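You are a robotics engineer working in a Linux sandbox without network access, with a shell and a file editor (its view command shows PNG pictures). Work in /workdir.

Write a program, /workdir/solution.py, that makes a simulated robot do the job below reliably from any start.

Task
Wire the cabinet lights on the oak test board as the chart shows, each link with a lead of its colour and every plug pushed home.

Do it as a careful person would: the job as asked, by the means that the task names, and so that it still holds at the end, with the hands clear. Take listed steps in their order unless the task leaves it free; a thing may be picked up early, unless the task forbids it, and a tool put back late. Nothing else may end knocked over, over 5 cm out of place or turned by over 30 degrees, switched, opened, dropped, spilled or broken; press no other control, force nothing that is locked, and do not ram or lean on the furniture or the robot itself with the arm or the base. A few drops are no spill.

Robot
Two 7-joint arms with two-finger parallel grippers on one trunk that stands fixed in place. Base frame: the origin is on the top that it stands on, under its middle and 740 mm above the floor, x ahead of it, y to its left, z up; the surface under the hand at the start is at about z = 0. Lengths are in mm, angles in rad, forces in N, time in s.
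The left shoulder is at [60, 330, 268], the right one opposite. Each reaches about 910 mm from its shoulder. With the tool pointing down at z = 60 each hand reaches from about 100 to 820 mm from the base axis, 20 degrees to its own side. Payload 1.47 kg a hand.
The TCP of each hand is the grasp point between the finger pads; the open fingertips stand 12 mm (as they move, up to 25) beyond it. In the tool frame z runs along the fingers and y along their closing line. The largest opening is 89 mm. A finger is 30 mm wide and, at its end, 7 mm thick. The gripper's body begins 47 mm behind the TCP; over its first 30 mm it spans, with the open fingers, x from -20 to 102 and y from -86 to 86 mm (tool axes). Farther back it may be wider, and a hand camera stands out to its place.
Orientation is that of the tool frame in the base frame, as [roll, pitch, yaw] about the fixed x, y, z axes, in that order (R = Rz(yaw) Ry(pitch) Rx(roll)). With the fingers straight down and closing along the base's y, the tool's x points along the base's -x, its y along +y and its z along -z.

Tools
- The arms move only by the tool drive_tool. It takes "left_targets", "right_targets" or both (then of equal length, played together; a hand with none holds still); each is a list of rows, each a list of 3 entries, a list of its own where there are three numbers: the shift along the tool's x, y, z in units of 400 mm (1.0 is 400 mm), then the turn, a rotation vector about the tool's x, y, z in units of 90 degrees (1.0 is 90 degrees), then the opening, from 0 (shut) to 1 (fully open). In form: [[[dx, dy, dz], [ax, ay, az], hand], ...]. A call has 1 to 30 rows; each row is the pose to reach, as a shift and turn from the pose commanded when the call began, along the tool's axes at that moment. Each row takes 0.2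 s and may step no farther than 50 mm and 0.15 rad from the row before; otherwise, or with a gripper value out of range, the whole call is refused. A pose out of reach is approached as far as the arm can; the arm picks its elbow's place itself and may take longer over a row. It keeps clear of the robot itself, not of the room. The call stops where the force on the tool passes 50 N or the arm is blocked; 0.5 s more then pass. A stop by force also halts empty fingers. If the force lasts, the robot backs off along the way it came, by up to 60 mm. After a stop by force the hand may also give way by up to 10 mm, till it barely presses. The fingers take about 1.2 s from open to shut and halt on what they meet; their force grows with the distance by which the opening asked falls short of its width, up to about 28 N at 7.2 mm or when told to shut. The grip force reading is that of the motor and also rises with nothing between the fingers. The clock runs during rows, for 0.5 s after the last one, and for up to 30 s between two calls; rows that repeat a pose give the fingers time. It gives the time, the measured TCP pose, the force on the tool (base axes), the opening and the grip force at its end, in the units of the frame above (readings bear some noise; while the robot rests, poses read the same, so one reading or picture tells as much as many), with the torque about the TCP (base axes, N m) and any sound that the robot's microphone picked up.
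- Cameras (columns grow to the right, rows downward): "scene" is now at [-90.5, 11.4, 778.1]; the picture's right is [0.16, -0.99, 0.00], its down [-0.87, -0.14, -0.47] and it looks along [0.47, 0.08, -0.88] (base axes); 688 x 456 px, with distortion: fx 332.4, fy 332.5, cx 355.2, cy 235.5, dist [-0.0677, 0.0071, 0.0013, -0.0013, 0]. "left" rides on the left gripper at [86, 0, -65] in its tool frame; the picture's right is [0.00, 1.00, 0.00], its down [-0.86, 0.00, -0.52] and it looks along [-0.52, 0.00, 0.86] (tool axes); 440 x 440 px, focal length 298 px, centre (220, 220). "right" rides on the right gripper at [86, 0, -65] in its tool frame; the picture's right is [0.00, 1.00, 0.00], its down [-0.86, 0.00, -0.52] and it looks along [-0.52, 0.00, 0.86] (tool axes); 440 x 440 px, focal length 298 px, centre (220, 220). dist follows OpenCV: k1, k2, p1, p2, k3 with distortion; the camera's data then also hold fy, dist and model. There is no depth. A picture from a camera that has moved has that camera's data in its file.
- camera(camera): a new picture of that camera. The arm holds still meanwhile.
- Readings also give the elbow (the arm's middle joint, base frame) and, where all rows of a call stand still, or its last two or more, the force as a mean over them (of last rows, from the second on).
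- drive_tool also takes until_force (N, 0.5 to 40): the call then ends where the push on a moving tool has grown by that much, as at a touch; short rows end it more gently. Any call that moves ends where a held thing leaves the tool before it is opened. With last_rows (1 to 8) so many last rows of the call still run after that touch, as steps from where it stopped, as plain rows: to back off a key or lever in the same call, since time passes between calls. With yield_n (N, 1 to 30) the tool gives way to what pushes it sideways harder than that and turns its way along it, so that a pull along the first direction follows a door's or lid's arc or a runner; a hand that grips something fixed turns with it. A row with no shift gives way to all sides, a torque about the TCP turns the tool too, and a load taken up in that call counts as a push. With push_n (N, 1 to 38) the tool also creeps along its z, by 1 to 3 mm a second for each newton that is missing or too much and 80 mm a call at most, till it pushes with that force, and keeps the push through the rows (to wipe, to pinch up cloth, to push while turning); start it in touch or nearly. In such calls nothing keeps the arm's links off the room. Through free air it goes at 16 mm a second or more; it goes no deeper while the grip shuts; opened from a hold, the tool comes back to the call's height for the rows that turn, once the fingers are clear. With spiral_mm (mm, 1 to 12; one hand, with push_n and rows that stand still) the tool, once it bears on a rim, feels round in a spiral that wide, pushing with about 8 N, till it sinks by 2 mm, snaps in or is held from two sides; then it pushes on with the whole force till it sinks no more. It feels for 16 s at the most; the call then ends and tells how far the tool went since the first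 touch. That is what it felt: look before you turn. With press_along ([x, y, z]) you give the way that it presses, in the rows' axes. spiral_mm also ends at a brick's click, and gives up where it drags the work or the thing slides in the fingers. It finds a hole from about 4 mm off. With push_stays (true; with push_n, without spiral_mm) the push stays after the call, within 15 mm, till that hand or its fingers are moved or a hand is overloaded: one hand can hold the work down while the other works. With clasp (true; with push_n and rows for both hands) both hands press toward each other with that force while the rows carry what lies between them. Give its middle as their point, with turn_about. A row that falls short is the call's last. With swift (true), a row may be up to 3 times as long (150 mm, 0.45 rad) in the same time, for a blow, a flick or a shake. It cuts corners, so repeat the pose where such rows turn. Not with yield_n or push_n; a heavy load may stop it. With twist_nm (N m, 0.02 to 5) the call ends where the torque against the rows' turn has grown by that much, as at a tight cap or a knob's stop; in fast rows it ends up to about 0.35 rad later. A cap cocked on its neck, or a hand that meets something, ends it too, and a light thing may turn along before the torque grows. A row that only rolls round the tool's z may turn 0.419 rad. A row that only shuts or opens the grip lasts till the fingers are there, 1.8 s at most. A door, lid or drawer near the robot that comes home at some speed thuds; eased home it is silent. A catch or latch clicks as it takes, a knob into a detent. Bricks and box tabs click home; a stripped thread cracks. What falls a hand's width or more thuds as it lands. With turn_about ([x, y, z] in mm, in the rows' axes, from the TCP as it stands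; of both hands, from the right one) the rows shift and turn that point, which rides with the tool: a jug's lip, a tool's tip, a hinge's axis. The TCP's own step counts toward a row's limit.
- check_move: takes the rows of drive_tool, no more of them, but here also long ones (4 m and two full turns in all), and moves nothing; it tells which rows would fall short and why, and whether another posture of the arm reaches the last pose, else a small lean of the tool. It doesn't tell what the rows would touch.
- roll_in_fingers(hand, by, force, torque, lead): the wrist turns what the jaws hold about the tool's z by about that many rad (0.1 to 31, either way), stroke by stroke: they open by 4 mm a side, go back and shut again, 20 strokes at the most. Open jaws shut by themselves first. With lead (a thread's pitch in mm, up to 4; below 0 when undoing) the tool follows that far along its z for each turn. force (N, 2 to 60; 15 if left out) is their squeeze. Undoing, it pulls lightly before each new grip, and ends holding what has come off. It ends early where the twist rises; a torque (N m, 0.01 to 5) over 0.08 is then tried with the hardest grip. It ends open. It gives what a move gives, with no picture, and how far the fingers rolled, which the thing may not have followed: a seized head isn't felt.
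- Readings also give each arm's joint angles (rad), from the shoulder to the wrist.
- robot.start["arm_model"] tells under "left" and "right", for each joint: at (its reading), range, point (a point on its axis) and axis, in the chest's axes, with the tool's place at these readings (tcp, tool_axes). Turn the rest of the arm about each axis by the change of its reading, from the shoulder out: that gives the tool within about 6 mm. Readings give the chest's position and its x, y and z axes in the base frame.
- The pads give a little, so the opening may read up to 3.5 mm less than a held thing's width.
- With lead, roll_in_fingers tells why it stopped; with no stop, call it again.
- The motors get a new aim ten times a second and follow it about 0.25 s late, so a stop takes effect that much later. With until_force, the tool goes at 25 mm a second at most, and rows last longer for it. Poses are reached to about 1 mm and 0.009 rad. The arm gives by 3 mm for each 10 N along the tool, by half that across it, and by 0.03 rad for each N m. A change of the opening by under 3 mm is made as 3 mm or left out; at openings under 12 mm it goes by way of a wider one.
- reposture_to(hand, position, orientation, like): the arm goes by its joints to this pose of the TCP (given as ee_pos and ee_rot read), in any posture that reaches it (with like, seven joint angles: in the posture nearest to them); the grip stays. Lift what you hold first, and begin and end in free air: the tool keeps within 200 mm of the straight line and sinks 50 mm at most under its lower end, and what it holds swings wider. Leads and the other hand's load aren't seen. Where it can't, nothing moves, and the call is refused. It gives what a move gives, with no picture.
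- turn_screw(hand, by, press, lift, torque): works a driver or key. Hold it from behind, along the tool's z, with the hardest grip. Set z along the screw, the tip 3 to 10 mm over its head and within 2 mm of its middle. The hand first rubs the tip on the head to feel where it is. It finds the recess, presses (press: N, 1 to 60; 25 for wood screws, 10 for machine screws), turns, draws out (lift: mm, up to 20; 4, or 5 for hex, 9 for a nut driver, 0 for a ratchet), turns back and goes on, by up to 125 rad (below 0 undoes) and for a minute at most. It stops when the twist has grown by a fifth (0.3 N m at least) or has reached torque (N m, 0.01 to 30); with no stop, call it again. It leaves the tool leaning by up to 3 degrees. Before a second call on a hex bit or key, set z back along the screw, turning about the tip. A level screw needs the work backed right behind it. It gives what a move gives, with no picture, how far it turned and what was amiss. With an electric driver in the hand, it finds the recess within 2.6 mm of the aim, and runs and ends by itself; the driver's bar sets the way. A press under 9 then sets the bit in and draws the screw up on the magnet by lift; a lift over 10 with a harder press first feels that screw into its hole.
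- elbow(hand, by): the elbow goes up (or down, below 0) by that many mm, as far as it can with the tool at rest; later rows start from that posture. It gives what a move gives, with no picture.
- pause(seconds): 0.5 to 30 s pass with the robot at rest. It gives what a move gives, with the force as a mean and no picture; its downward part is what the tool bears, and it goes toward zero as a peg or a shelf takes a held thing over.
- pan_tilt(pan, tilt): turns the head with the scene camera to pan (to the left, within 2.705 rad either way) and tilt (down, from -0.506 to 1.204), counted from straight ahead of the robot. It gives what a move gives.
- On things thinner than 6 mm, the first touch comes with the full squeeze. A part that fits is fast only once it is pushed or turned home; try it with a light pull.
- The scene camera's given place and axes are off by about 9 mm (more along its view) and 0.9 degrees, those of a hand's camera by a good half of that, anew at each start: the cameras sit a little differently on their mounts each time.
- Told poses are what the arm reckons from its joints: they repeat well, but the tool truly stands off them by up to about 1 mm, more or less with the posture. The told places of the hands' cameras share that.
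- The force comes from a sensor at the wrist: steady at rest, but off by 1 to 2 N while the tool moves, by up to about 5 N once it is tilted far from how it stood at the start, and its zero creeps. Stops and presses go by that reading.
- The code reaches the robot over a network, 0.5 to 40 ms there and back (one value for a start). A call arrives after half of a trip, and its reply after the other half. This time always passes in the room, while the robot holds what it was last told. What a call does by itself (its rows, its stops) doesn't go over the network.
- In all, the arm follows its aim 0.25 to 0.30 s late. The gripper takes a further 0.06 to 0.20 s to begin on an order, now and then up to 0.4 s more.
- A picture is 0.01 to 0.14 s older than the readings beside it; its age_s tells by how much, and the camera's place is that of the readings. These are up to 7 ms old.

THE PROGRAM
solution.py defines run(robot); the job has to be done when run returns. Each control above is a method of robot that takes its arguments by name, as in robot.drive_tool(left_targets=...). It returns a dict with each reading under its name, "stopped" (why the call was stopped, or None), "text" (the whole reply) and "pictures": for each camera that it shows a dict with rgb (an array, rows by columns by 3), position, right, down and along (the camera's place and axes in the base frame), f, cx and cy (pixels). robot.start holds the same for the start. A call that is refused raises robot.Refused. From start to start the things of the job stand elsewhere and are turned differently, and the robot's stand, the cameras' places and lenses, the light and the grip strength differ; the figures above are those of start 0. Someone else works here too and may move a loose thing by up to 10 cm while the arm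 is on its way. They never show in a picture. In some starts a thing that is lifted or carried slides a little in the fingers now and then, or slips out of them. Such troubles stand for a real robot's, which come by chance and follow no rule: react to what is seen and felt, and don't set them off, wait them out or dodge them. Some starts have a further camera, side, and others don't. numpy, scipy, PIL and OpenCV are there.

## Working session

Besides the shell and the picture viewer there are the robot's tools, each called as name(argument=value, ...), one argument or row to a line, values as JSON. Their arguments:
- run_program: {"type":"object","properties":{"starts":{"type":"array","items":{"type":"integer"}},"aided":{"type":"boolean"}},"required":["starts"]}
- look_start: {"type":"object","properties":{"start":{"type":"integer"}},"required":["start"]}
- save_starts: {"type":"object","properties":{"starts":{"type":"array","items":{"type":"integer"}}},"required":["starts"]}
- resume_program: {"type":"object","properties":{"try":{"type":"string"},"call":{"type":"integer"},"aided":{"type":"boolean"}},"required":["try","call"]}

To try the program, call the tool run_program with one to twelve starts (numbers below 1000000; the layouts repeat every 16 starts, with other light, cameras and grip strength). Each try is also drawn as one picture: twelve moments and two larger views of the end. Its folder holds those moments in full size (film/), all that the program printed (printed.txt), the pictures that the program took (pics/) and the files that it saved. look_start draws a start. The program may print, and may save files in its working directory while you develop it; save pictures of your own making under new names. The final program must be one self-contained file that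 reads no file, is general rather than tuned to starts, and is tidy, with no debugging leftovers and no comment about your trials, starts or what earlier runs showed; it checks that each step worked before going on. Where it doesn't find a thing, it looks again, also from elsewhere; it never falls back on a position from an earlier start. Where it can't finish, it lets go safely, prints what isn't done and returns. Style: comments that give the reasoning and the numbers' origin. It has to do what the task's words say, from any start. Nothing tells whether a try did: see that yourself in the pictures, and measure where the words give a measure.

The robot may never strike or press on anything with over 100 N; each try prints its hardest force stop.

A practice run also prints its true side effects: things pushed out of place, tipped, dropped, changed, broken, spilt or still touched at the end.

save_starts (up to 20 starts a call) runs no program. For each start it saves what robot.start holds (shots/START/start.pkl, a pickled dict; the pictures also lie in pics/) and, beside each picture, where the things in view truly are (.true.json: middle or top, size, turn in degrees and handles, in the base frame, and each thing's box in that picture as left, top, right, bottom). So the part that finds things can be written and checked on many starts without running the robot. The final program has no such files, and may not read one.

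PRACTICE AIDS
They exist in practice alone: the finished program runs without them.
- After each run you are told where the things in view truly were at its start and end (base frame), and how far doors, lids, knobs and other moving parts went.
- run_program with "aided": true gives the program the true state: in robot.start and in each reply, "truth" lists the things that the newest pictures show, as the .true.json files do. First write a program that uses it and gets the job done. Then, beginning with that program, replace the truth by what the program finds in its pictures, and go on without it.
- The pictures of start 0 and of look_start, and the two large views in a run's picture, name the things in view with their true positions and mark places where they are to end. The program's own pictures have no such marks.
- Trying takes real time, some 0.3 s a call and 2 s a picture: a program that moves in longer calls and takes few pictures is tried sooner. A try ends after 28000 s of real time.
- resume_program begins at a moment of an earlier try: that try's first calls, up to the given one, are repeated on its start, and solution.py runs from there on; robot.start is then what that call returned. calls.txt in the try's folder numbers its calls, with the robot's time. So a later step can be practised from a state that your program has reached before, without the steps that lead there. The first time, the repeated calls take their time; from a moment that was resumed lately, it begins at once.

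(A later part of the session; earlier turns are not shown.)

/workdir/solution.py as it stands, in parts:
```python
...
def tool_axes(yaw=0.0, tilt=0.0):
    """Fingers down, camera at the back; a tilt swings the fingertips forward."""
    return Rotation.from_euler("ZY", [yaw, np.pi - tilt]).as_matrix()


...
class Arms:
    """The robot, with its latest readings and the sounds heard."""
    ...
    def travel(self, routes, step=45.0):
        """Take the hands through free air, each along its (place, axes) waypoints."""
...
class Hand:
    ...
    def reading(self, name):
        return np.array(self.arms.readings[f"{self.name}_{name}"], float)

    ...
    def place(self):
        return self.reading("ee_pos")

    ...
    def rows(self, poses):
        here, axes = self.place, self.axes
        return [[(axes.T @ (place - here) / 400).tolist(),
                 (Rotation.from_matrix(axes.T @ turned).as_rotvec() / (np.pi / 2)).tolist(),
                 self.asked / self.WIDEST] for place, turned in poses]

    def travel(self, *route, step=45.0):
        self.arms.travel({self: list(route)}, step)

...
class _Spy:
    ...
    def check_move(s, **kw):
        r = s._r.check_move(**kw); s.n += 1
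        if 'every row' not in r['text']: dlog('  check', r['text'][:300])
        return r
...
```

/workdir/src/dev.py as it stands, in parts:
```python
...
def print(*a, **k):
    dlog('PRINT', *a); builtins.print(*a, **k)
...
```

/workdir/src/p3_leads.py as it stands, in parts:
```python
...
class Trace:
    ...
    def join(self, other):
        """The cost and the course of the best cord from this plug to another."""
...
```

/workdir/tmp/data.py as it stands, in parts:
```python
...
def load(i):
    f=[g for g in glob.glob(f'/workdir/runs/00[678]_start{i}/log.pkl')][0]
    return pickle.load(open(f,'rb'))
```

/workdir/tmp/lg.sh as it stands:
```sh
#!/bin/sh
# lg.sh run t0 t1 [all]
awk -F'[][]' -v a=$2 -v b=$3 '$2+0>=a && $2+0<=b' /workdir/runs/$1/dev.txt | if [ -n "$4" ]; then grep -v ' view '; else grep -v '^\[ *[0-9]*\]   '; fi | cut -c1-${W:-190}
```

View /workdir/tmp/b.png

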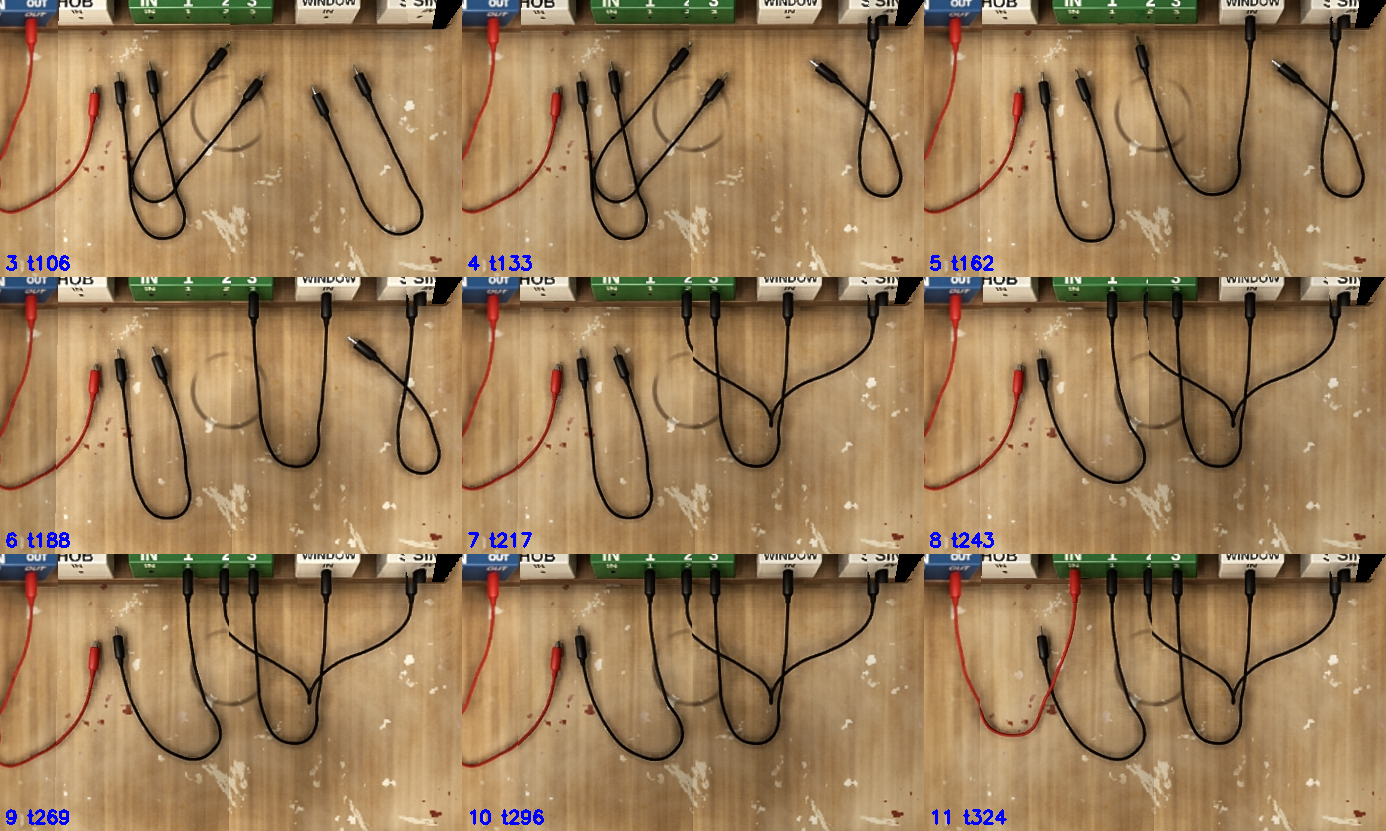

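View /workdir/tmp/a.png

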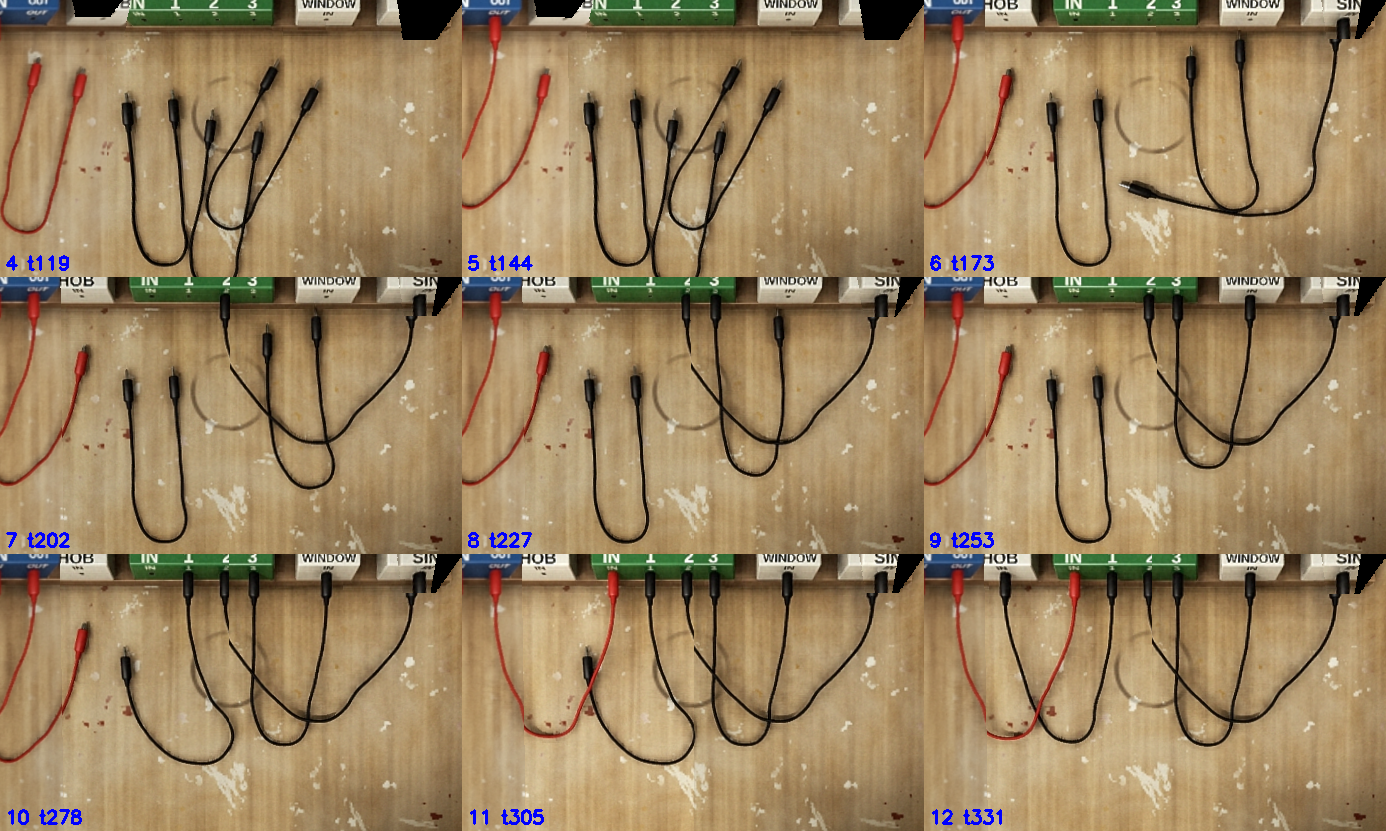

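View /workdir/runs/010_start3/film.png

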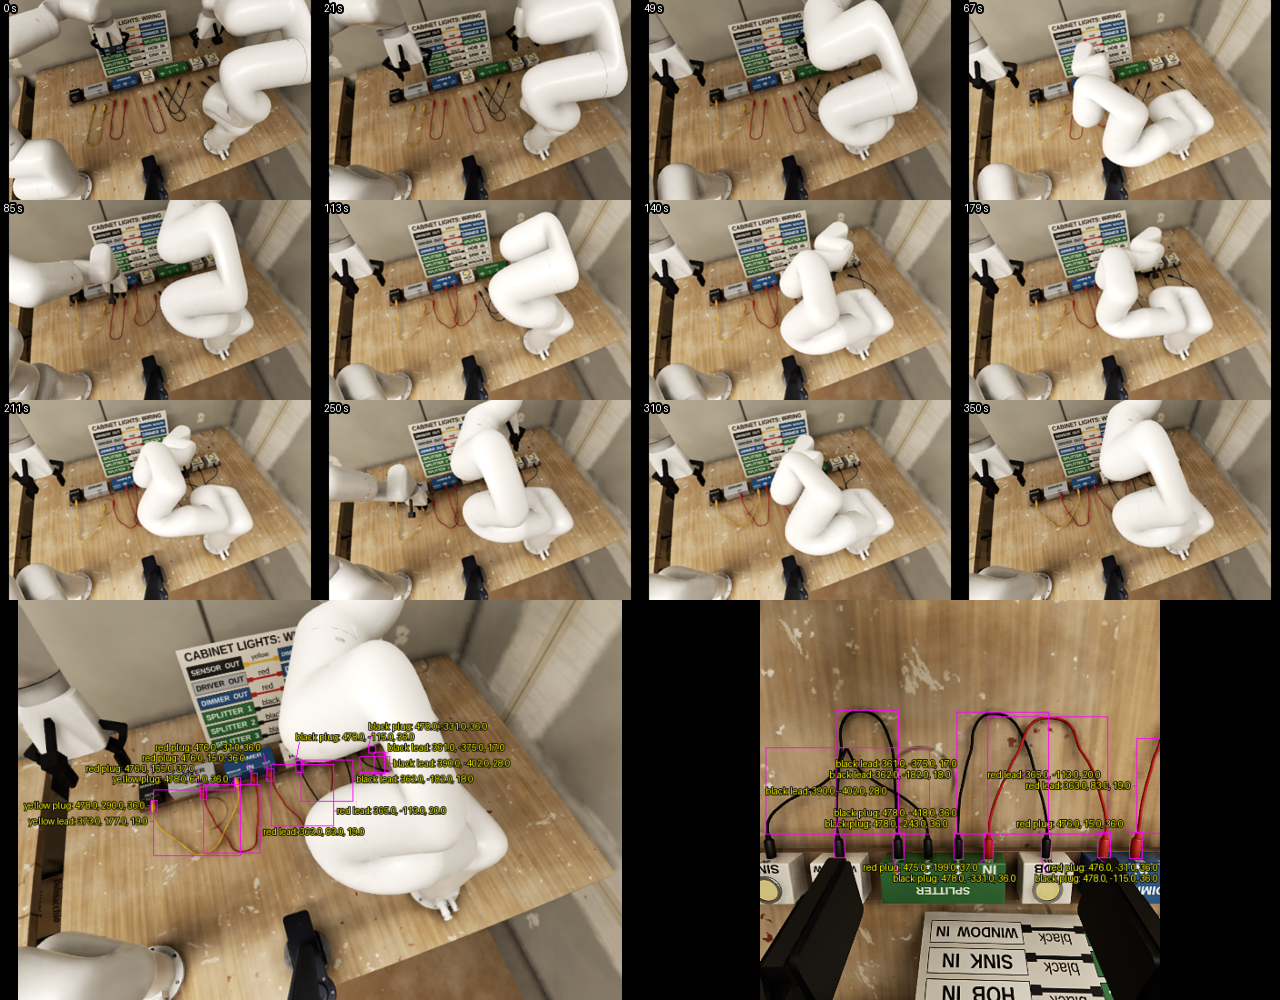

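```bash
cd /workdir && python3 tmp/rv.py 010_start1 'range(5,14)' '(50,-550)' nodraw && cp tmp/a.png tmp/b.png && python3 tmp/rv.py 010_start7 '[3,4,6,7,8,9]' '(200,-400)' nodraw; tmp/lg.sh 010_start5 195 250 all | cut -c1-200; sed -n 1,12p runs/010_start5/calls.txt | cut -c1-200
```

```text
[  195] HELD carried red plug fwd 5.9 side -0.7 down 18.6 yaw 0.0 tilt 90
[  195]   #144 16 {'until_force': 3.0} l [461.2, 165.4, 54.6] F[-0.5, -0.3, 0.4] op12.8 stopped in row 11 (left hand): touch 
[  198]   #145 10 {'push_n': 25.0, 'press_along': [-1, 0, 0], 'spiral_mm': 5.0} l [472.7, 165.4, 54.7] F[0.5, -0.4, -0.6] op12.8 stopped in row 10 (left hand): it sank and bears again, or is
[  202]   #146 1  l [472.7, 165.4, 54.7] F[0.4, -0.5, 0.1] op23.0  
[  203]   #147 3  l [472.7, 164.9, 115.1] F[0.3, -0.2, 0.2] op23.0  
[  204]   #148 7  l [378.4, 246.3, 320.7] F[0.0, -0.5, 0.3] op89.0 r [377.4, -203.9, 320.1] F[-0.5, 0.1, 0.3] op88.3  
[  206] SURVEY 7 r3(458,75,16|1.13) b6(371,-5,15|1.31) b8(352,-310,-27|1.08) b9(418,-196,5|1.08) b11(373,-253,-39|0.93)
[  206] MOVE b6 -> HOB IN call 150
[  206]   #151 9  l [369.0, 78.8, 184.5] F[-0.1, -0.2, 0.4] op23.0 r [377.2, -327.2, 320.2] F[-0.3, 0.2, 0.3] op88.3  
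[  212]   #152 3  l [369.0, 78.8, 184.5] F[0.3, -0.3, 0.5] op23.0  
[  212] PRINT HOB IN: a hand didn't arrive (out of reach)
[  212]   #153 6  l [377.1, 246.4, 320.4] F[-0.1, -0.5, 0.3] op89.0 r [377.4, -204.9, 320.1] F[-0.3, 0.1, 0.1] op88.3  
[  214]   #156 5  l [378.8, 415.5, 319.6] F[0.4, -0.4, 0.4] op89.0 r [378.0, -84.0, 319.4] F[-0.6, 0.0, 0.0] op88.3  
[  216] SURVEY 8 r3(459,75,16|1.12) b6(371,-5,15|1.31) b8(352,-309,-27|1.24) b9(418,-195,6|1.14) b11(373,-252,-39|1.11)
[  216] MOVE b11 -> WINDOW IN call 158
[  216]   #159 7  l [378.7, 415.3, 319.7] F[0.4, -0.5, 0.2] op89.0 r [366.5, -248.5, 114.9] F[-0.5, 0.1, 0.3] op23.0  
[  221] CLOSE [371.0, -252.4] -39.6 1.31 hindrance 0.0
[  221]   #162 5  r [366.3, -247.6, 45.8] F[-0.3, 0.0, 0.0] op23.0  
[  223]   #163 13 {'until_force': 3.0} r [366.0, -248.3, 25.5] F[-0.4, -0.2, 0.5] op23.0 stopped in row 12 (right hand): touch 
[  226] DOWN right [365.6, -247.9] -39.6 along -7.0 open 23 height 0.5
[  226]   #164 1  r [365.9, -248.3, 25.5] F[-0.5, -0.1, 0.5] op12.8  
[  227] TOOK over 19.0 opening 12.8
[  227]   #166 13  r [446.8, -268.6, 55.5] F[-0.4, 0.7, 0.0] op12.8  
[  230]   #168 20 {'until_force': 3.0} r [457.0, -269.3, 54.4] F[-0.4, 0.1, -0.2] op12.8 stopped in row 11 (right hand): touch 
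[  233]   #169 10 {'push_n': 25.0, 'press_along': [-1, 0, 0], 'spiral_mm': 5.0} r [468.3, -268.5, 55.7] F[-1.3, 0.1, -0.3] op12.8 stopped in row 10 (right hand): it sank and bears again, or 
[  236]   #170 6  r [443.5, -268.5, 55.7] F[-0.5, -0.3, 0.0] op12.8  
[  238]   #171 2  r [414.3, -269.0, 79.7] F[-0.3, -0.2, -0.1] op12.8  
[  239]   #172 7  r [392.8, -298.5, 37.9] F[-0.3, 0.0, 0.2] op12.8  
[  241]   #173 6 {'until_force': 3.0} r [392.6, -299.5, 25.6] F[-0.4, 0.1, 0.6] op12.8 stopped in row 6 (right hand): touch 
[  243]   #174 1  r [392.7, -299.5, 25.7] F[-0.3, 0.1, 0.4] op22.4  
[  244]   #175 4  r [391.4, -299.5, 115.3] F[-0.2, -0.1, 0.2] op22.4  
[  246] LAID [399.4, -299.0]
[  246] PRINT WINDOW IN: the plug didn't snap in
[  246]   #176 7  l [377.5, 245.8, 319.8] F[0.1, -0.6, 0.3] op89.0 r [378.2, -203.7, 319.4] F[0.0, -0.1, -0.2] op89.0  
[  248]   #179 5  l [377.8, 416.1, 320.4] F[0.2, -0.8, 0.1] op89.0 r [377.5, -84.7, 320.1] F[-0.4, 0.1, -0.1] op89.0  
[  249] SURVEY 9 r3(458,75,16|1.11) b6(374,-1,44|1.30) b8(372,-351,-51|1.20) b9(464,-213,-3|1.18) b11(397,-326,-59|1.11)
[  249] MOVE b8 -> WINDOW IN call 181
[  249]   #182 9  l [377.9, 415.4, 320.3] F[0.1, -0.7, 0.5] op89.0 r [368.3, -346.5, 114.7] F[-0.4, 0.2, 0.3] op22.4  
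1 2.1 s drive_tool
2 4.0 s drive_tool
3 4.0 s camera
4 4.1 s camera
5 5.4 s drive_tool
6 5.4 s camera
7 5.4 s camera
8 6.8 s drive_tool
9 6.8 s camera
10 6.8 s camera
11 10.1 s drive_tool
12 10.1 s camera
```

View /workdir/tmp/b.png

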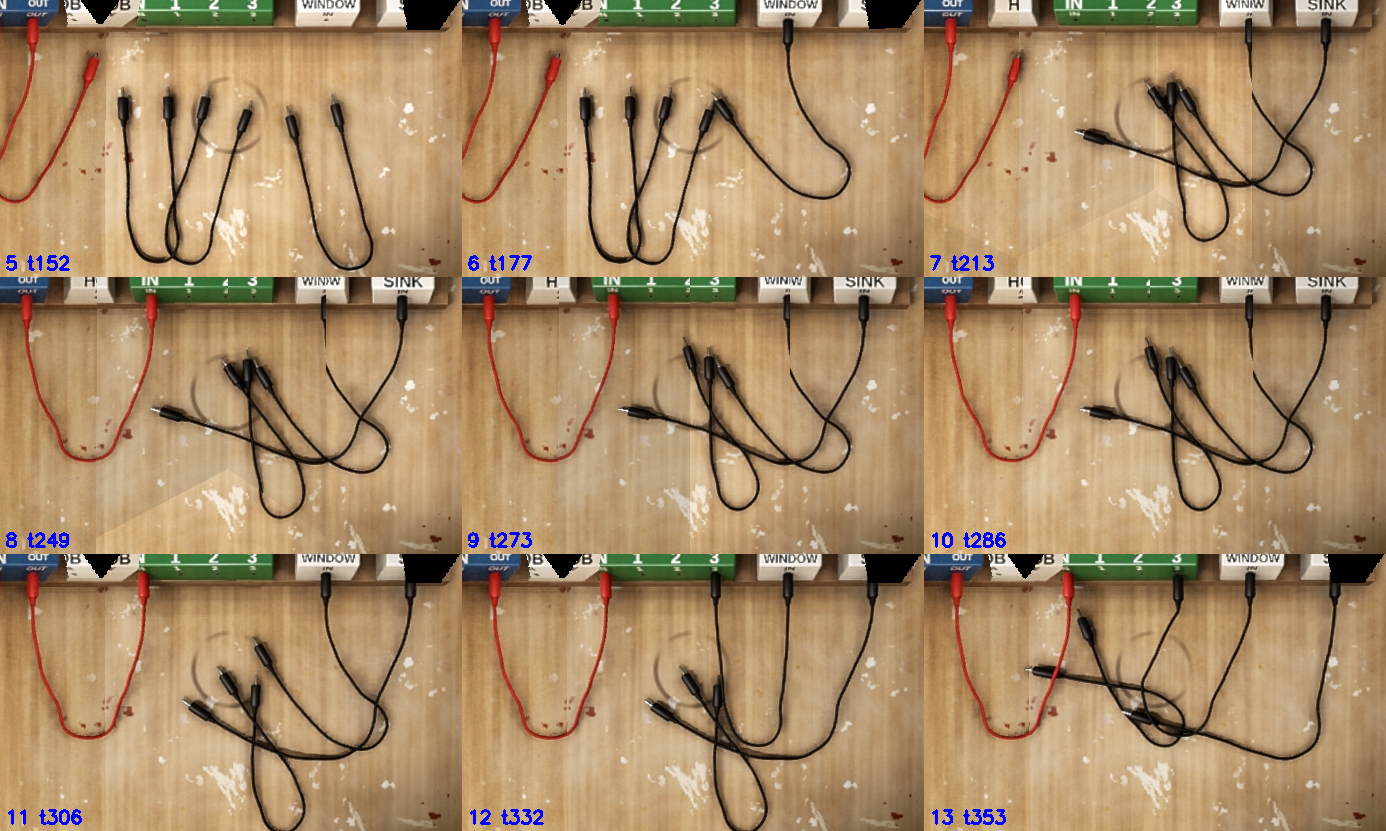

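View /workdir/tmp/a.png

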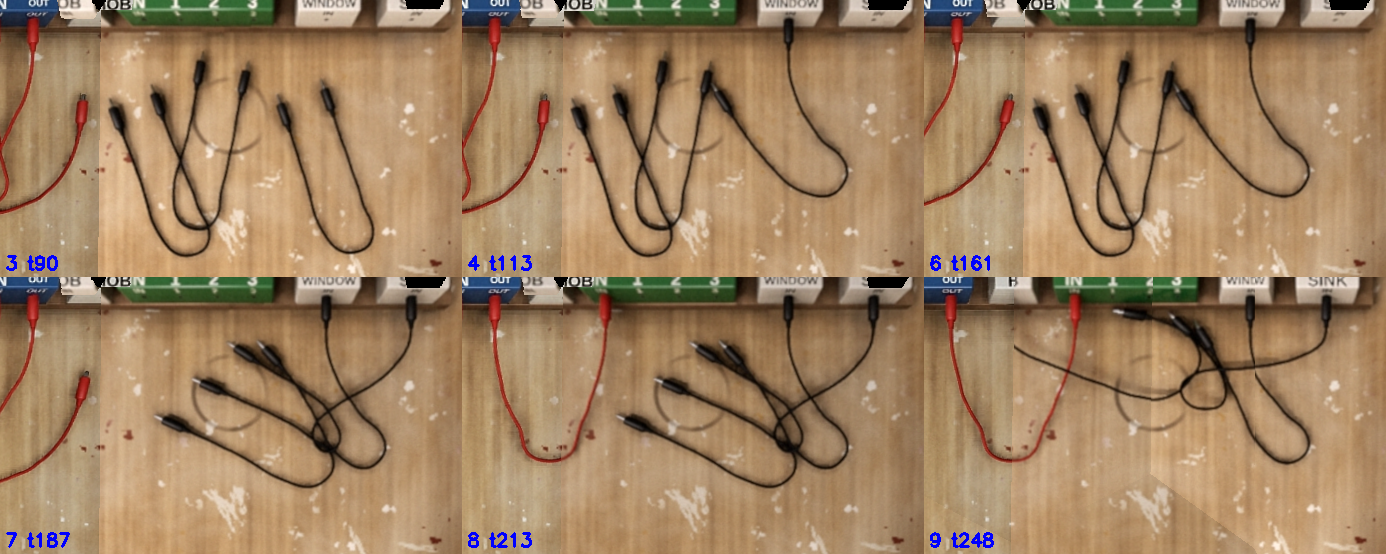

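```bash
cd /workdir && python3 - <<'E'
import re,glob
for f in sorted(glob.glob('runs/010*/dev.txt')):
    L=open(f).read().split('\n'); face=None; out=[]
    for i,l in enumerate(L):
        if 'BOARD True' in l: face=float(re.search(r'\[(\d+\.\d+), ',l[8:]).group(1))
        if 'MOVE' in l: mv=l.split('MOVE')[1].split()[0]
        if 'DOWN' in l: al=float(l.split('along')[1].split()[0])
        if 'spiral_mm' in l:
            p=[float(x) for x in re.search(r'[lr] \[([^\]]*)\]',l).group(1).split(',')]
            q=[float(x) for x in re.search(r'[lr] \[([^\]]*)\]',L[i-1]).group(1).split(',')]
            out.append('%s:%.1f/%.1f%s'%(mv[0],q[0]-face-al,p[0]-face-al,'' if 'snap' in l.split("[")[-1] else '!'))
    print(f[5:15],' '.join(out))
E
grep -n "#169" runs/010_start5/dev.txt | cut -c1-700; grep -n "#145" runs/010_start5/dev.txt | cut -c1-700; python3 - <<'E'
import pickle
s=pickle.load(open('/workdir/shots/0/start.pkl','rb'))
for k,j in enumerate(s['arm_model']['left']['joints'] if 'joints' in s['arm_model']['left'] else []): print(k,j)
print(s['arm_model']['left'].keys())
print(s['arm_model']['right'])
E
```

```text
010_start1 y:-25.0/-9.5 y:-24.3/-11.1 r:-23.3/-11.0 r:-22.2/-10.2 r:-22.1/-10.4 b:-26.5/-11.6 b:-24.0/-11.3 r:-22.1/-9.9 b:-28.6/-10.3 b:-24.8/-9.1 b:-25.5/-10.1 b:-29.3/-23.2! b:-27.3/-20.6! b:-27.6/-19.9! b:-27.3/-20.7! b:-25.5/-18.8! b:-28.2/-22.2! b:-27.1/-19.9! b:-26.4/-17.9! b:-28.2/-21.2! b:-27.5/-14.3! b:-28.5/-14.9! b:-26.9/-19.0! b:-27.5/-14.4! b:-27.4/-17.9! b:-27.1/-18.5!
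010_start2 r:-22.0/-10.3 r:-21.9/-11.9 y:-24.9/-10.4 b:-27.3/-11.8 b:-23.8/-11.2 b:-27.1/-12.1 r:-24.1/-13.3 b:-26.3/-12.5 b:-27.2/-8.8 b:-25.6/-12.2 y:-24.4/-11.3 r:-23.9/-12.8
010_start3 y:-25.8/-12.1 r:-21.6/-12.1 r:-23.4/-12.7 b:-25.9/-13.7 b:-26.4/-11.5 b:-25.0/-11.2 b:-25.2/-13.4 b:-26.0/-12.2 y:-25.4/-11.6 r:-22.3/-12.5 r:-23.6/-12.5 b:-24.0/-11.8
010_start4 y:-26.1/-10.3 b:-27.1/-11.9 b:-28.1/-13.9 b:-24.4/-10.5 b:-27.4/-13.5 b:-27.7/-13.1 b:-28.2/-14.3 r:-23.8/-10.6 r:-23.2/-12.3 r:-22.3/-10.4 y:-24.4/-11.8 r:-23.7/-10.1
010_start5 b:-28.3/-12.4 y:-25.3/-12.6 r:-23.8/-11.7 y:-29.0/-14.2 b:-27.3/-12.5 r:-25.0/-11.5 r:-24.4/-12.9 b:-28.6/-17.3! b:-26.4/-10.7 b:-26.8/-10.5
010_start7 y:-23.0/-8.0 r:-21.1/-8.2 r:-20.5/-8.7 b:-23.6/-10.6 r:-20.6/-9.4 y:-24.7/-10.6 b:-24.8/-8.0 r:-21.3/-10.5 b:-24.5/-6.9
010_start8 y:-23.3/-8.0 y:-23.8/-7.7 r:-20.5/-9.3 r:-20.9/-9.1 r:-20.5/-9.8 b:-24.0/-7.0 b:-24.1/-9.9 b:-21.2/-7.9 b:-20.9/-5.7 b:-22.2/-7.8 r:-21.7/-11.0 b:-24.3/-10.5
010_start9 y:-25.6/-12.3 r:-23.3/-12.4 r:-22.8/-11.6 y:-26.4/-12.2 r:-21.6/-11.4 b:-27.7/-12.5 b:-26.9/-12.8 b:-25.4/-11.4 b:-26.2/-13.1 b:-24.3/-11.2 r:-22.4/-11.7 b:-23.6/-8.9
215:[  233]   #169 10 {'push_n': 25.0, 'press_along': [-1, 0, 0], 'spiral_mm': 5.0} r [468.3, -268.5, 55.7] F[-1.3, 0.1, -0.3] op12.8 stopped in row 10 (right hand): it sank and bears again, or is held from two sides ['the right tool went since the first touch: [7.6, -0.1, 0.2]']
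184:[  198]   #145 10 {'push_n': 25.0, 'press_along': [-1, 0, 0], 'spiral_mm': 5.0} l [472.7, 165.4, 54.7] F[0.5, -0.4, -0.6] op12.8 stopped in row 10 (left hand): it sank and bears again, or is held from two sides ['the left tool went since the first touch: [9.9, 0.0, -0.1]', 'heard: snap']
dict_keys(['at', 'range', 'point', 'axis', 'slides', 'tcp', 'tool_axes'])
{'at': [0.73915, -0.13387, -0.23056, 2.03209, -0.03246, 1.24041, -2.62026], 'range': [[-3.05433, 3.05433], [-2.02458, 2.05949], [-3.05433, 3.05433], [-0.05236, 3.15905], [-3.05433, 3.05433], [-1.65806, 3.10669], [-3.05433, 3.05433]], 'point': [[60.0, -330.0, 0.0], [60.0, -330.0, 0.0], [31.1, -356.4, 290.4], [76.6, -331.1, 297.2], [380.6, -159.5, 259.3], [380.6, -159.5, 259.3], [446.5, -121.7, 162.3]], 'axis': [[0.0, 0.0, 1.0], [-0.6736, 0.7391, 0.0], [-0.0987, -0.0899, 0.991], [-0.4885, 0.872, 0.0305], [0.8203, 0.4709, -0.3247], [-0.4979, 0.8672, -0.0003], [-0.0001, -0.0004, -1.0]], 'slides': [False, False, False, False, False, False, False], 'tcp': [446.5, -121.7, 12.5], 'tool_axes': [[-1.0, 0.0001, 0.0001], [0.0001, 1.0, -0.0004], [-0.0001, -0.0004, -1.0]]}
```

```bash
cd /workdir && sed -n 148,153p runs/010_start5/calls.txt && cat src/p[1-5]_*.py > solution.py && cat >> solution.py <<'E'

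def run(robot):
    A = Arms(robot); L, R = A.hands
    def show(tag):
        r = A.readings
        print(tag, 't', r['t'], *[(np.round(r[h + '_ee_pos']).tolist(), np.round(r[h + '_joint angles'], 2).tolist(), np.round(r[h + '_elbow']).tolist()) for h in ('left', 'right')])
    show('start')
    goal = (np.array([364., -7, 115]), tool_axes(0.26))
    print(robot.check_move(left_targets=L.rows([goal]))['text'][:500])
    for h in A.hands:
        q = h.reading('joint angles')
        d = h.place[:2] - [60, h.side * 330]
        like = [0.0] * 7
        like = [np.arctan2(d[1], d[0]) + (q[0] + q[2] - np.arctan2(d[1], d[0]) + 0.78) // (np.pi / 2) * np.pi / 2, q[1], 0, q[3], 0, q[5], q[6]]
        print(h.name, 'azimuth', np.arctan2(d[1], d[0]), 'like', np.round(like, 2))
        try:
            A.readings = robot.reposture_to(hand=h.name, position=h.place.tolist(), orientation=h.reading('ee_rot').tolist(), like=[float(x) for x in like])
            print(A.readings['text'][:200].replace('\n', ' | '))
        except robot.Refused as e: print('refused', e)
        show('reposture ' + h.name)
        print(robot.check_move(left_targets=L.rows([goal]))['text'][:300])
    for g in [goal, (np.array([378., 246, 320]), tool_axes(0, -0.3)), (np.array([364., -107, 60]), tool_axes(-1.0)), (np.array([378., 246, 320]), tool_axes(0, -0.3)),(np.array([400., 400, 60]), tool_axes(1.5)), (np.array([378., 246, 320]), tool_axes(0, -0.3))]:
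        try: A.travel({L: [g], R: [(np.array([377., -430, 320]), R.axes)]})
        except Setback as e: print(e)
        show('moved')
E
```

```text
148 206.2 s drive_tool
149 206.2 s camera
150 206.2 s camera
151 211.5 s drive_tool
152 212.2 s drive_tool
153 213.9 s drive_tool
```

resume_program(
  try="010_start5",
  call=150,
)

```text
start 5: the program ran to its end; ended at 226 s after 13 calls; force stops 0; side effects: none; picture: runs/011_start5/film.png
truly, at the start (base frame, mm): yellow lead middle [343.0, 307.0, 3.0]; yellow plug middle [440.0, 384.0, 7.0], turned -64.0 degrees; yellow plug middle [464.0, 329.0, 7.0], turned -66.0 degrees; red lead middle [261.0, 263.0, 4.0]; red plug middle [373.0, 215.0, 7.0], turned -121.0 degrees; red plug middle [341.0, 175.0, 7.0], turned -125.0 degrees; red lead middle [336.0, 74.0, 3.0]; red plug middle [441.0, 135.0, 7.0], turned -74.0 degrees; red plug middle [458.0, 78.0, 7.0], turned -74.0 degrees; black lead middle [266.0, -68.0, 3.0]; black plug middle [374.0, -8.0, 7.0], turned -75.0 degrees; black plug middle [389.0, -66.0, 7.0], turned -75.0 degrees; black lead middle [289.0, -160.0, 4.0]; black plug middle [411.0, -130.0, 7.0], turned -89.0 degrees; black plug middle [407.0, -190.0, 6.0], turned -90.0 degrees; black lead middle [250.0, -233.0, 4.0]
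truly, at the end (base frame, mm): yellow lead middle [394.0, 324.0, 27.0]; yellow plug middle [478.0, 211.0, 36.0], turned -90.0 degrees; yellow plug middle [478.0, 440.0, 36.0], turned -90.0 degrees; red lead middle [363.0, 239.0, 17.0]; red plug middle [476.0, 305.0, 36.0], turned -90.0 degrees; black lead middle [323.0, -95.0, 15.0]; black plug middle [373.0, -5.0, 6.0], turned -74.0 degrees; black plug middle [478.0, -93.0, 36.0], turned -90.0 degrees; black lead middle [333.0, -154.0, 13.0]; black plug middle [478.0, -137.0, 36.0], turned -90.0 degrees; black plug middle [419.0, -195.0, 6.0], turned -82.0 degrees; black lead middle [263.0, -216.0, 4.0]; black plug middle [372.0, -253.0, 7.0], turned -130.0 degrees; black plug middle [352.0, -310.0, 7.0], turned -117.0 degrees; wiring chart middle [695.0, 64.0, 133.0], turned -86.0 degrees
 246.3, 320.5] | left_ee_rot: [-3.14, -0.302, 3.141] | left_force: [0.4, -0.4, 0.2] | left_ft_torque: [0.05, 0.05, -0.02] | left_opening: 89.0 | left_gripper_force: 0.1 | left_joint a
reposture left t 207.0 ([378.0, 246.0, 320.0], [-1.33, -0.82, 1.04, 1.96, 0.56, 1.94, 2.71], [58.0, 128.0, 487.0]) ([378.0, -204.0, 320.0], [1.09, -0.3, -0.67, 1.98, -0.05, 1.66, -2.67], [68.0, -386.0, 560.0])
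left hand would fall short: row 1 (row 1: the arm would meet the robot's body; short by 115.0 mm and 0.157 rad; another posture of the arm reaches the last pose)
right azimuth 0.3774082241812091 like [ 0.38 -0.3   0.    1.98  0.    1.66 -2.67]
t: 208.5 | left_ee_pos: [378.4, 246.4, 320.6] | left_ee_rot: [3.142, -0.302, 3.141] | left_force: [0.2, -0.3, 0.2] | left_ft_torque: [0.03, 0.02, -0.02] | left_opening: 89.0 | left_gripper_force: 0.0 | left_joint a
reposture right t 208.5 ([378.0, 246.0, 321.0], [-1.33, -0.82, 1.04, 1.96, 0.56, 1.94, 2.71], [58.0, 128.0, 487.0]) ([377.0, -204.0, 320.0], [0.38, -0.22, -0.06, 1.98, 0.08, 1.67, -2.83], [48.0, -338.0, 565.0])
left hand would fall short: row 1 (row 1: the arm would meet the robot's body; short by 115.0 mm and 0.157 rad; another posture of the arm reaches the last pose)
a hand didn't arrive (out of reach)
moved t 212.5 ([369.0, 79.0, 184.0], [-1.54, -2.01, 0.8, 2.14, 1.54, 2.54, 2.93], [88.0, 48.0, 177.0]) ([377.0, -429.0, 321.0], [0.9, -0.47, -0.92, 1.98, -0.34, 1.76, -3.06], [29.0, -437.0, 544.0])
moved t 214.8 ([378.0, 244.0, 320.0], [-1.82, -1.43, 0.85, 1.87, 0.86, 2.4, 2.21], [167.0, 63.0, 343.0]) ([377.0, -431.0, 320.0], [0.94, -0.49, -0.94, 1.98, -0.36, 1.77, -3.05], [29.0, -444.0, 541.0])
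moved t 218.1 ([366.0, -107.0, 60.0], [-1.12, -1.05, 1.83, 1.89, 1.13, 1.19, 2.43], [-7.0, 73.0, 402.0]) ([377.0, -430.0, 320.0], [0.97, -0.51, -0.95, 1.99, -0.37, 1.78, -3.02], [29.0, -451.0, 538.0])
moved t 220.8 ([380.0, 246.0, 320.0], [-1.26, -0.73, 1.04, 1.96, 0.51, 1.88, 2.78], [49.0, 149.0, 504.0]) ([377.0, -429.0, 321.0], [0.99, -0.53, -0.96, 1.98, -0.39, 1.79, -3.0], [30.0, -456.0, 536.0])
a hand didn't arrive (out of reach)
moved t 223.8 ([394.0, 363.0, 128.0], [-1.95, -2.02, 1.06, 2.43, 1.44, 2.3, 3.06], [205.0, 91.0, 165.0]) ([377.0, -430.0, 320.0], [1.03, -0.56, -0.98, 1.98, -0.41, 1.8, -2.98], [31.0, -464.0, 532.0])
moved t 226.3 ([377.0, 246.0, 320.0], [-1.73, -1.33, 0.9, 1.89, 0.82, 2.31, 2.29], [144.0, 63.0, 369.0]) ([377.0, -430.0, 320.0], [1.05, -0.57, -0.99, 1.98, -0.42, 1.81, -2.96], [32.0, -469.0, 530.0])
```

```bash
cd /workdir && head -c 900 runs/011_start5/printed.txt; echo; python3 - <<'E'
import pickle,numpy as np
for i in range(16):
    s=pickle.load(open(f'/workdir/shots/{i}/start.pkl','rb'))
    print(i,*[(np.round(s[h+'_ee_pos']).astype(int).tolist(),np.round(s[h+'_joint angles'],1).tolist()) for h in('left','right')],np.round(s['chest position']), list(s['pictures']))
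print(s['arm_model']['left'])
E
```

```text
start t 206.2 ([378.0, 246.0, 321.0], [-1.35, -0.84, 1.04, 1.96, 0.57, 1.94, 2.7], [59.0, 125.0, 484.0]) ([378.0, -204.0, 320.0], [1.09, -0.3, -0.67, 1.98, -0.05, 1.66, -2.67], [68.0, -386.0, 560.0])
left hand would fall short: row 1 (row 1: the arm would meet the robot's body; short by 117.0 mm and 0.14 rad; another posture of the arm reaches the last pose)
left azimuth -0.2564732567016962 like [-0.26 -0.84  0.    1.96  0.    1.94  2.7 ]
t: 207.0 | left_ee_pos: [378.4, 246.3, 320.5] | left_ee_rot: [-3.14, -0.302, 3.141] | left_force: [0.4, -0.4, 0.2] | left_ft_torque: [0.05, 0.05, -0.02] | left_opening: 89.0 | left_gripper_force: 0.1 | left_joint a
reposture left t 207.0 ([378.0, 246.0, 320.0], [-1.33, -0.82, 1.04, 1.96, 0.56, 1.94, 2.71], [58.0, 128.0, 487.0]) ([378.0, -204.0, 320.0], [1.09, -0.3, -0.67, 1.98, -0.05, 1.66, -2.67], [68.0, -386.0, 560.0])
left hand would fall short: row 
0 ([386, 254, 307], [1.2, -0.7, -0.7, 2.3, -0.4, 1.5, -2.5]) ([447, -122, 280], [0.7, -0.1, -0.2, 2.0, -0.0, 1.2, -2.6]) [ -0.  -0. 268.] ['scene', 'right', 'left']
1 ([380, 95, 317], [0.8, -0.3, -0.1, 2.1, -0.0, 1.3, -2.5]) ([391, -246, 283], [1.3, -0.7, -0.8, 2.3, -0.5, 1.4, -2.4]) [ -0.  -0. 268.] ['scene', 'right', 'left']
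2 ([439, 147, 296], [0.7, -0.2, -0.2, 2.1, -0.0, 1.3, -2.7]) ([467, -320, 281], [1.2, -0.5, -1.0, 2.1, -0.4, 1.3, -2.8]) [ -0.  -0. 268.] ['scene', 'right', 'left']
3 ([564, 16, 238], [0.2, 0.5, 0.5, 1.4, -0.2, 1.3, -2.4]) ([457, -400, 255], [-1.0, -0.3, 0.8, 2.2, 0.3, 1.2, 2.7]) [ -0.  -0. 268.] ['scene', 'right', 'left']
4 ([392, 246, 309], [1.4, -0.8, -0.8, 2.2, -0.5, 1.5, -2.3]) ([380, -95, 298], [0.8, -0.3, -0.2, 2.1, -0.0, 1.3, -2.5]) [  0.  -0. 268.] ['scene', 'right', 'left']
5 ([321, 633, 269], [-0.4, -0.3, -0.4, 2.2, -0.1, 1.2, 2.4]) ([434, -160, 267], [1.4, -0.4, -0.9, 2.1, -0.3, 1.2, -2.5]) [ -0.   0. 268.] ['scene', 'right', 'left']
6 ([432, 167, 250], [0.7, -0.2, -0.2, 2.2, -0.1, 1.2, -2.7]) ([426, -181, 258], [1.4, -0.5, -0.9, 2.2, -0.4, 1.2, -2.4]) [ -0.  -0. 268.] ['scene', 'right', 'left']
7 ([366, 283, 348], [0.9, -0.7, -0.5, 2.2, -0.3, 1.6, -2.6]) ([448, -118, 285], [0.7, -0.1, -0.2, 2.0, -0.0, 1.3, -2.6]) [ -0.  -0. 268.] ['scene', 'right', 'left']
8 ([424, 184, 306], [1.2, -0.4, -0.7, 2.1, -0.3, 1.4, -2.5]) ([383, -80, 299], [0.8, -0.2, -0.1, 2.1, -0.0, 1.3, -2.5]) [ -0.   0. 268.] ['scene', 'right', 'left']
9 ([373, 118, 316], [1.1, -0.4, -0.4, 2.1, -0.1, 1.4, -2.4]) ([400, -232, 268], [1.3, -0.7, -0.8, 2.3, -0.5, 1.4, -2.4]) [ -0.  -0. 268.] ['scene', 'right', 'left']
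10 ([445, 126, 240], [0.7, -0.1, -0.2, 2.1, -0.0, 1.1, -2.6]) ([473, -303, 263], [1.3, -0.5, -1.0, 2.1, -0.4, 1.3, -2.7]) [ -0.   0. 268.] ['scene', 'right', 'left']
11 ([454, 88, 270], [0.5, -0.0, 0.1, 2.0, 0.0, 1.2, -2.6]) ([416, -202, 290], [1.4, -0.6, -0.8, 2.2, -0.4, 1.4, -2.4]) [ -0.   0. 268.] ['scene', 'right', 'left']
12 ([386, 65, 335], [0.7, -0.2, -0.0, 1.9, -0.0, 1.4, -2.5]) ([408, -218, 318], [1.4, -0.6, -0.8, 2.1, -0.4, 1.5, -2.4]) [  0.   0. 268.] ['scene', 'right', 'left']
13 ([407, 274, 278], [1.0, -0.6, -0.7, 2.3, -0.4, 1.3, -2.6]) ([451, -102, 246], [0.5, -0.1, 0.0, 2.1, 0.0, 1.1, -2.6]) [ -0.   0. 268.] ['scene', 'right', 'left']
14 ([441, 140, 252], [0.7, -0.2, -0.2, 2.1, -0.0, 1.2, -2.6]) ([411, -214, 307], [1.4, -0.6, -0.8, 2.2, -0.4, 1.4, -2.4]) [ -0.  -0. 268.] ['scene', 'right', 'left']
15 ([456, 310, 242], [1.3, -0.6, -1.1, 2.2, -0.5, 1.3, -2.6]) ([379, -99, 307], [0.9, -0.3, -0.2, 2.1, -0.1, 1.3, -2.5]) [  0.  -0. 268.] ['scene', 'right', 'left']
{'at': [1.29434, -0.58678, -1.05156, 2.23594, -0.52849, 1.26711, -2.6447], 'range': [[-3.05433, 3.05433], [-2.02458, 2.05949], [-3.05433, 3.05433], [-0.05236, 3.15905], [-3.05433, 3.05433], [-1.65806, 3.10669], [-3.05433, 3.05433]], 'point': [[60.0, 330.0, 0.0], [60.0, 330.0, 0.0], [15.7, 486.1, 244.0], [65.5, 477.6, 258.5], [389.0, 346.6, 220.4], [389.0, 346.6, 220.4], [456.0, 310.3, 123.5]], 'axis': [[0.0, 0.0, -1.0], [0.962, 0.2729, 0.0], [0.1511, -0.5326, -0.8328], [0.28, 0.831, -0.4807], [-0.8392, 0.4551, 0.2979], [0.4769, 0.8789, 0.0008], [-0.0015, -0.0001, 1.0]], 'slides': [False, False, False, False, False, False, False], 'tcp': [456.2, 310.3, -26.3], 'tool_axes': [[-1.0, 0.0002, -0.0015], [0.0002, 1.0, 0.0001], [0.0015, 0.0001, -1.0]]}
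```

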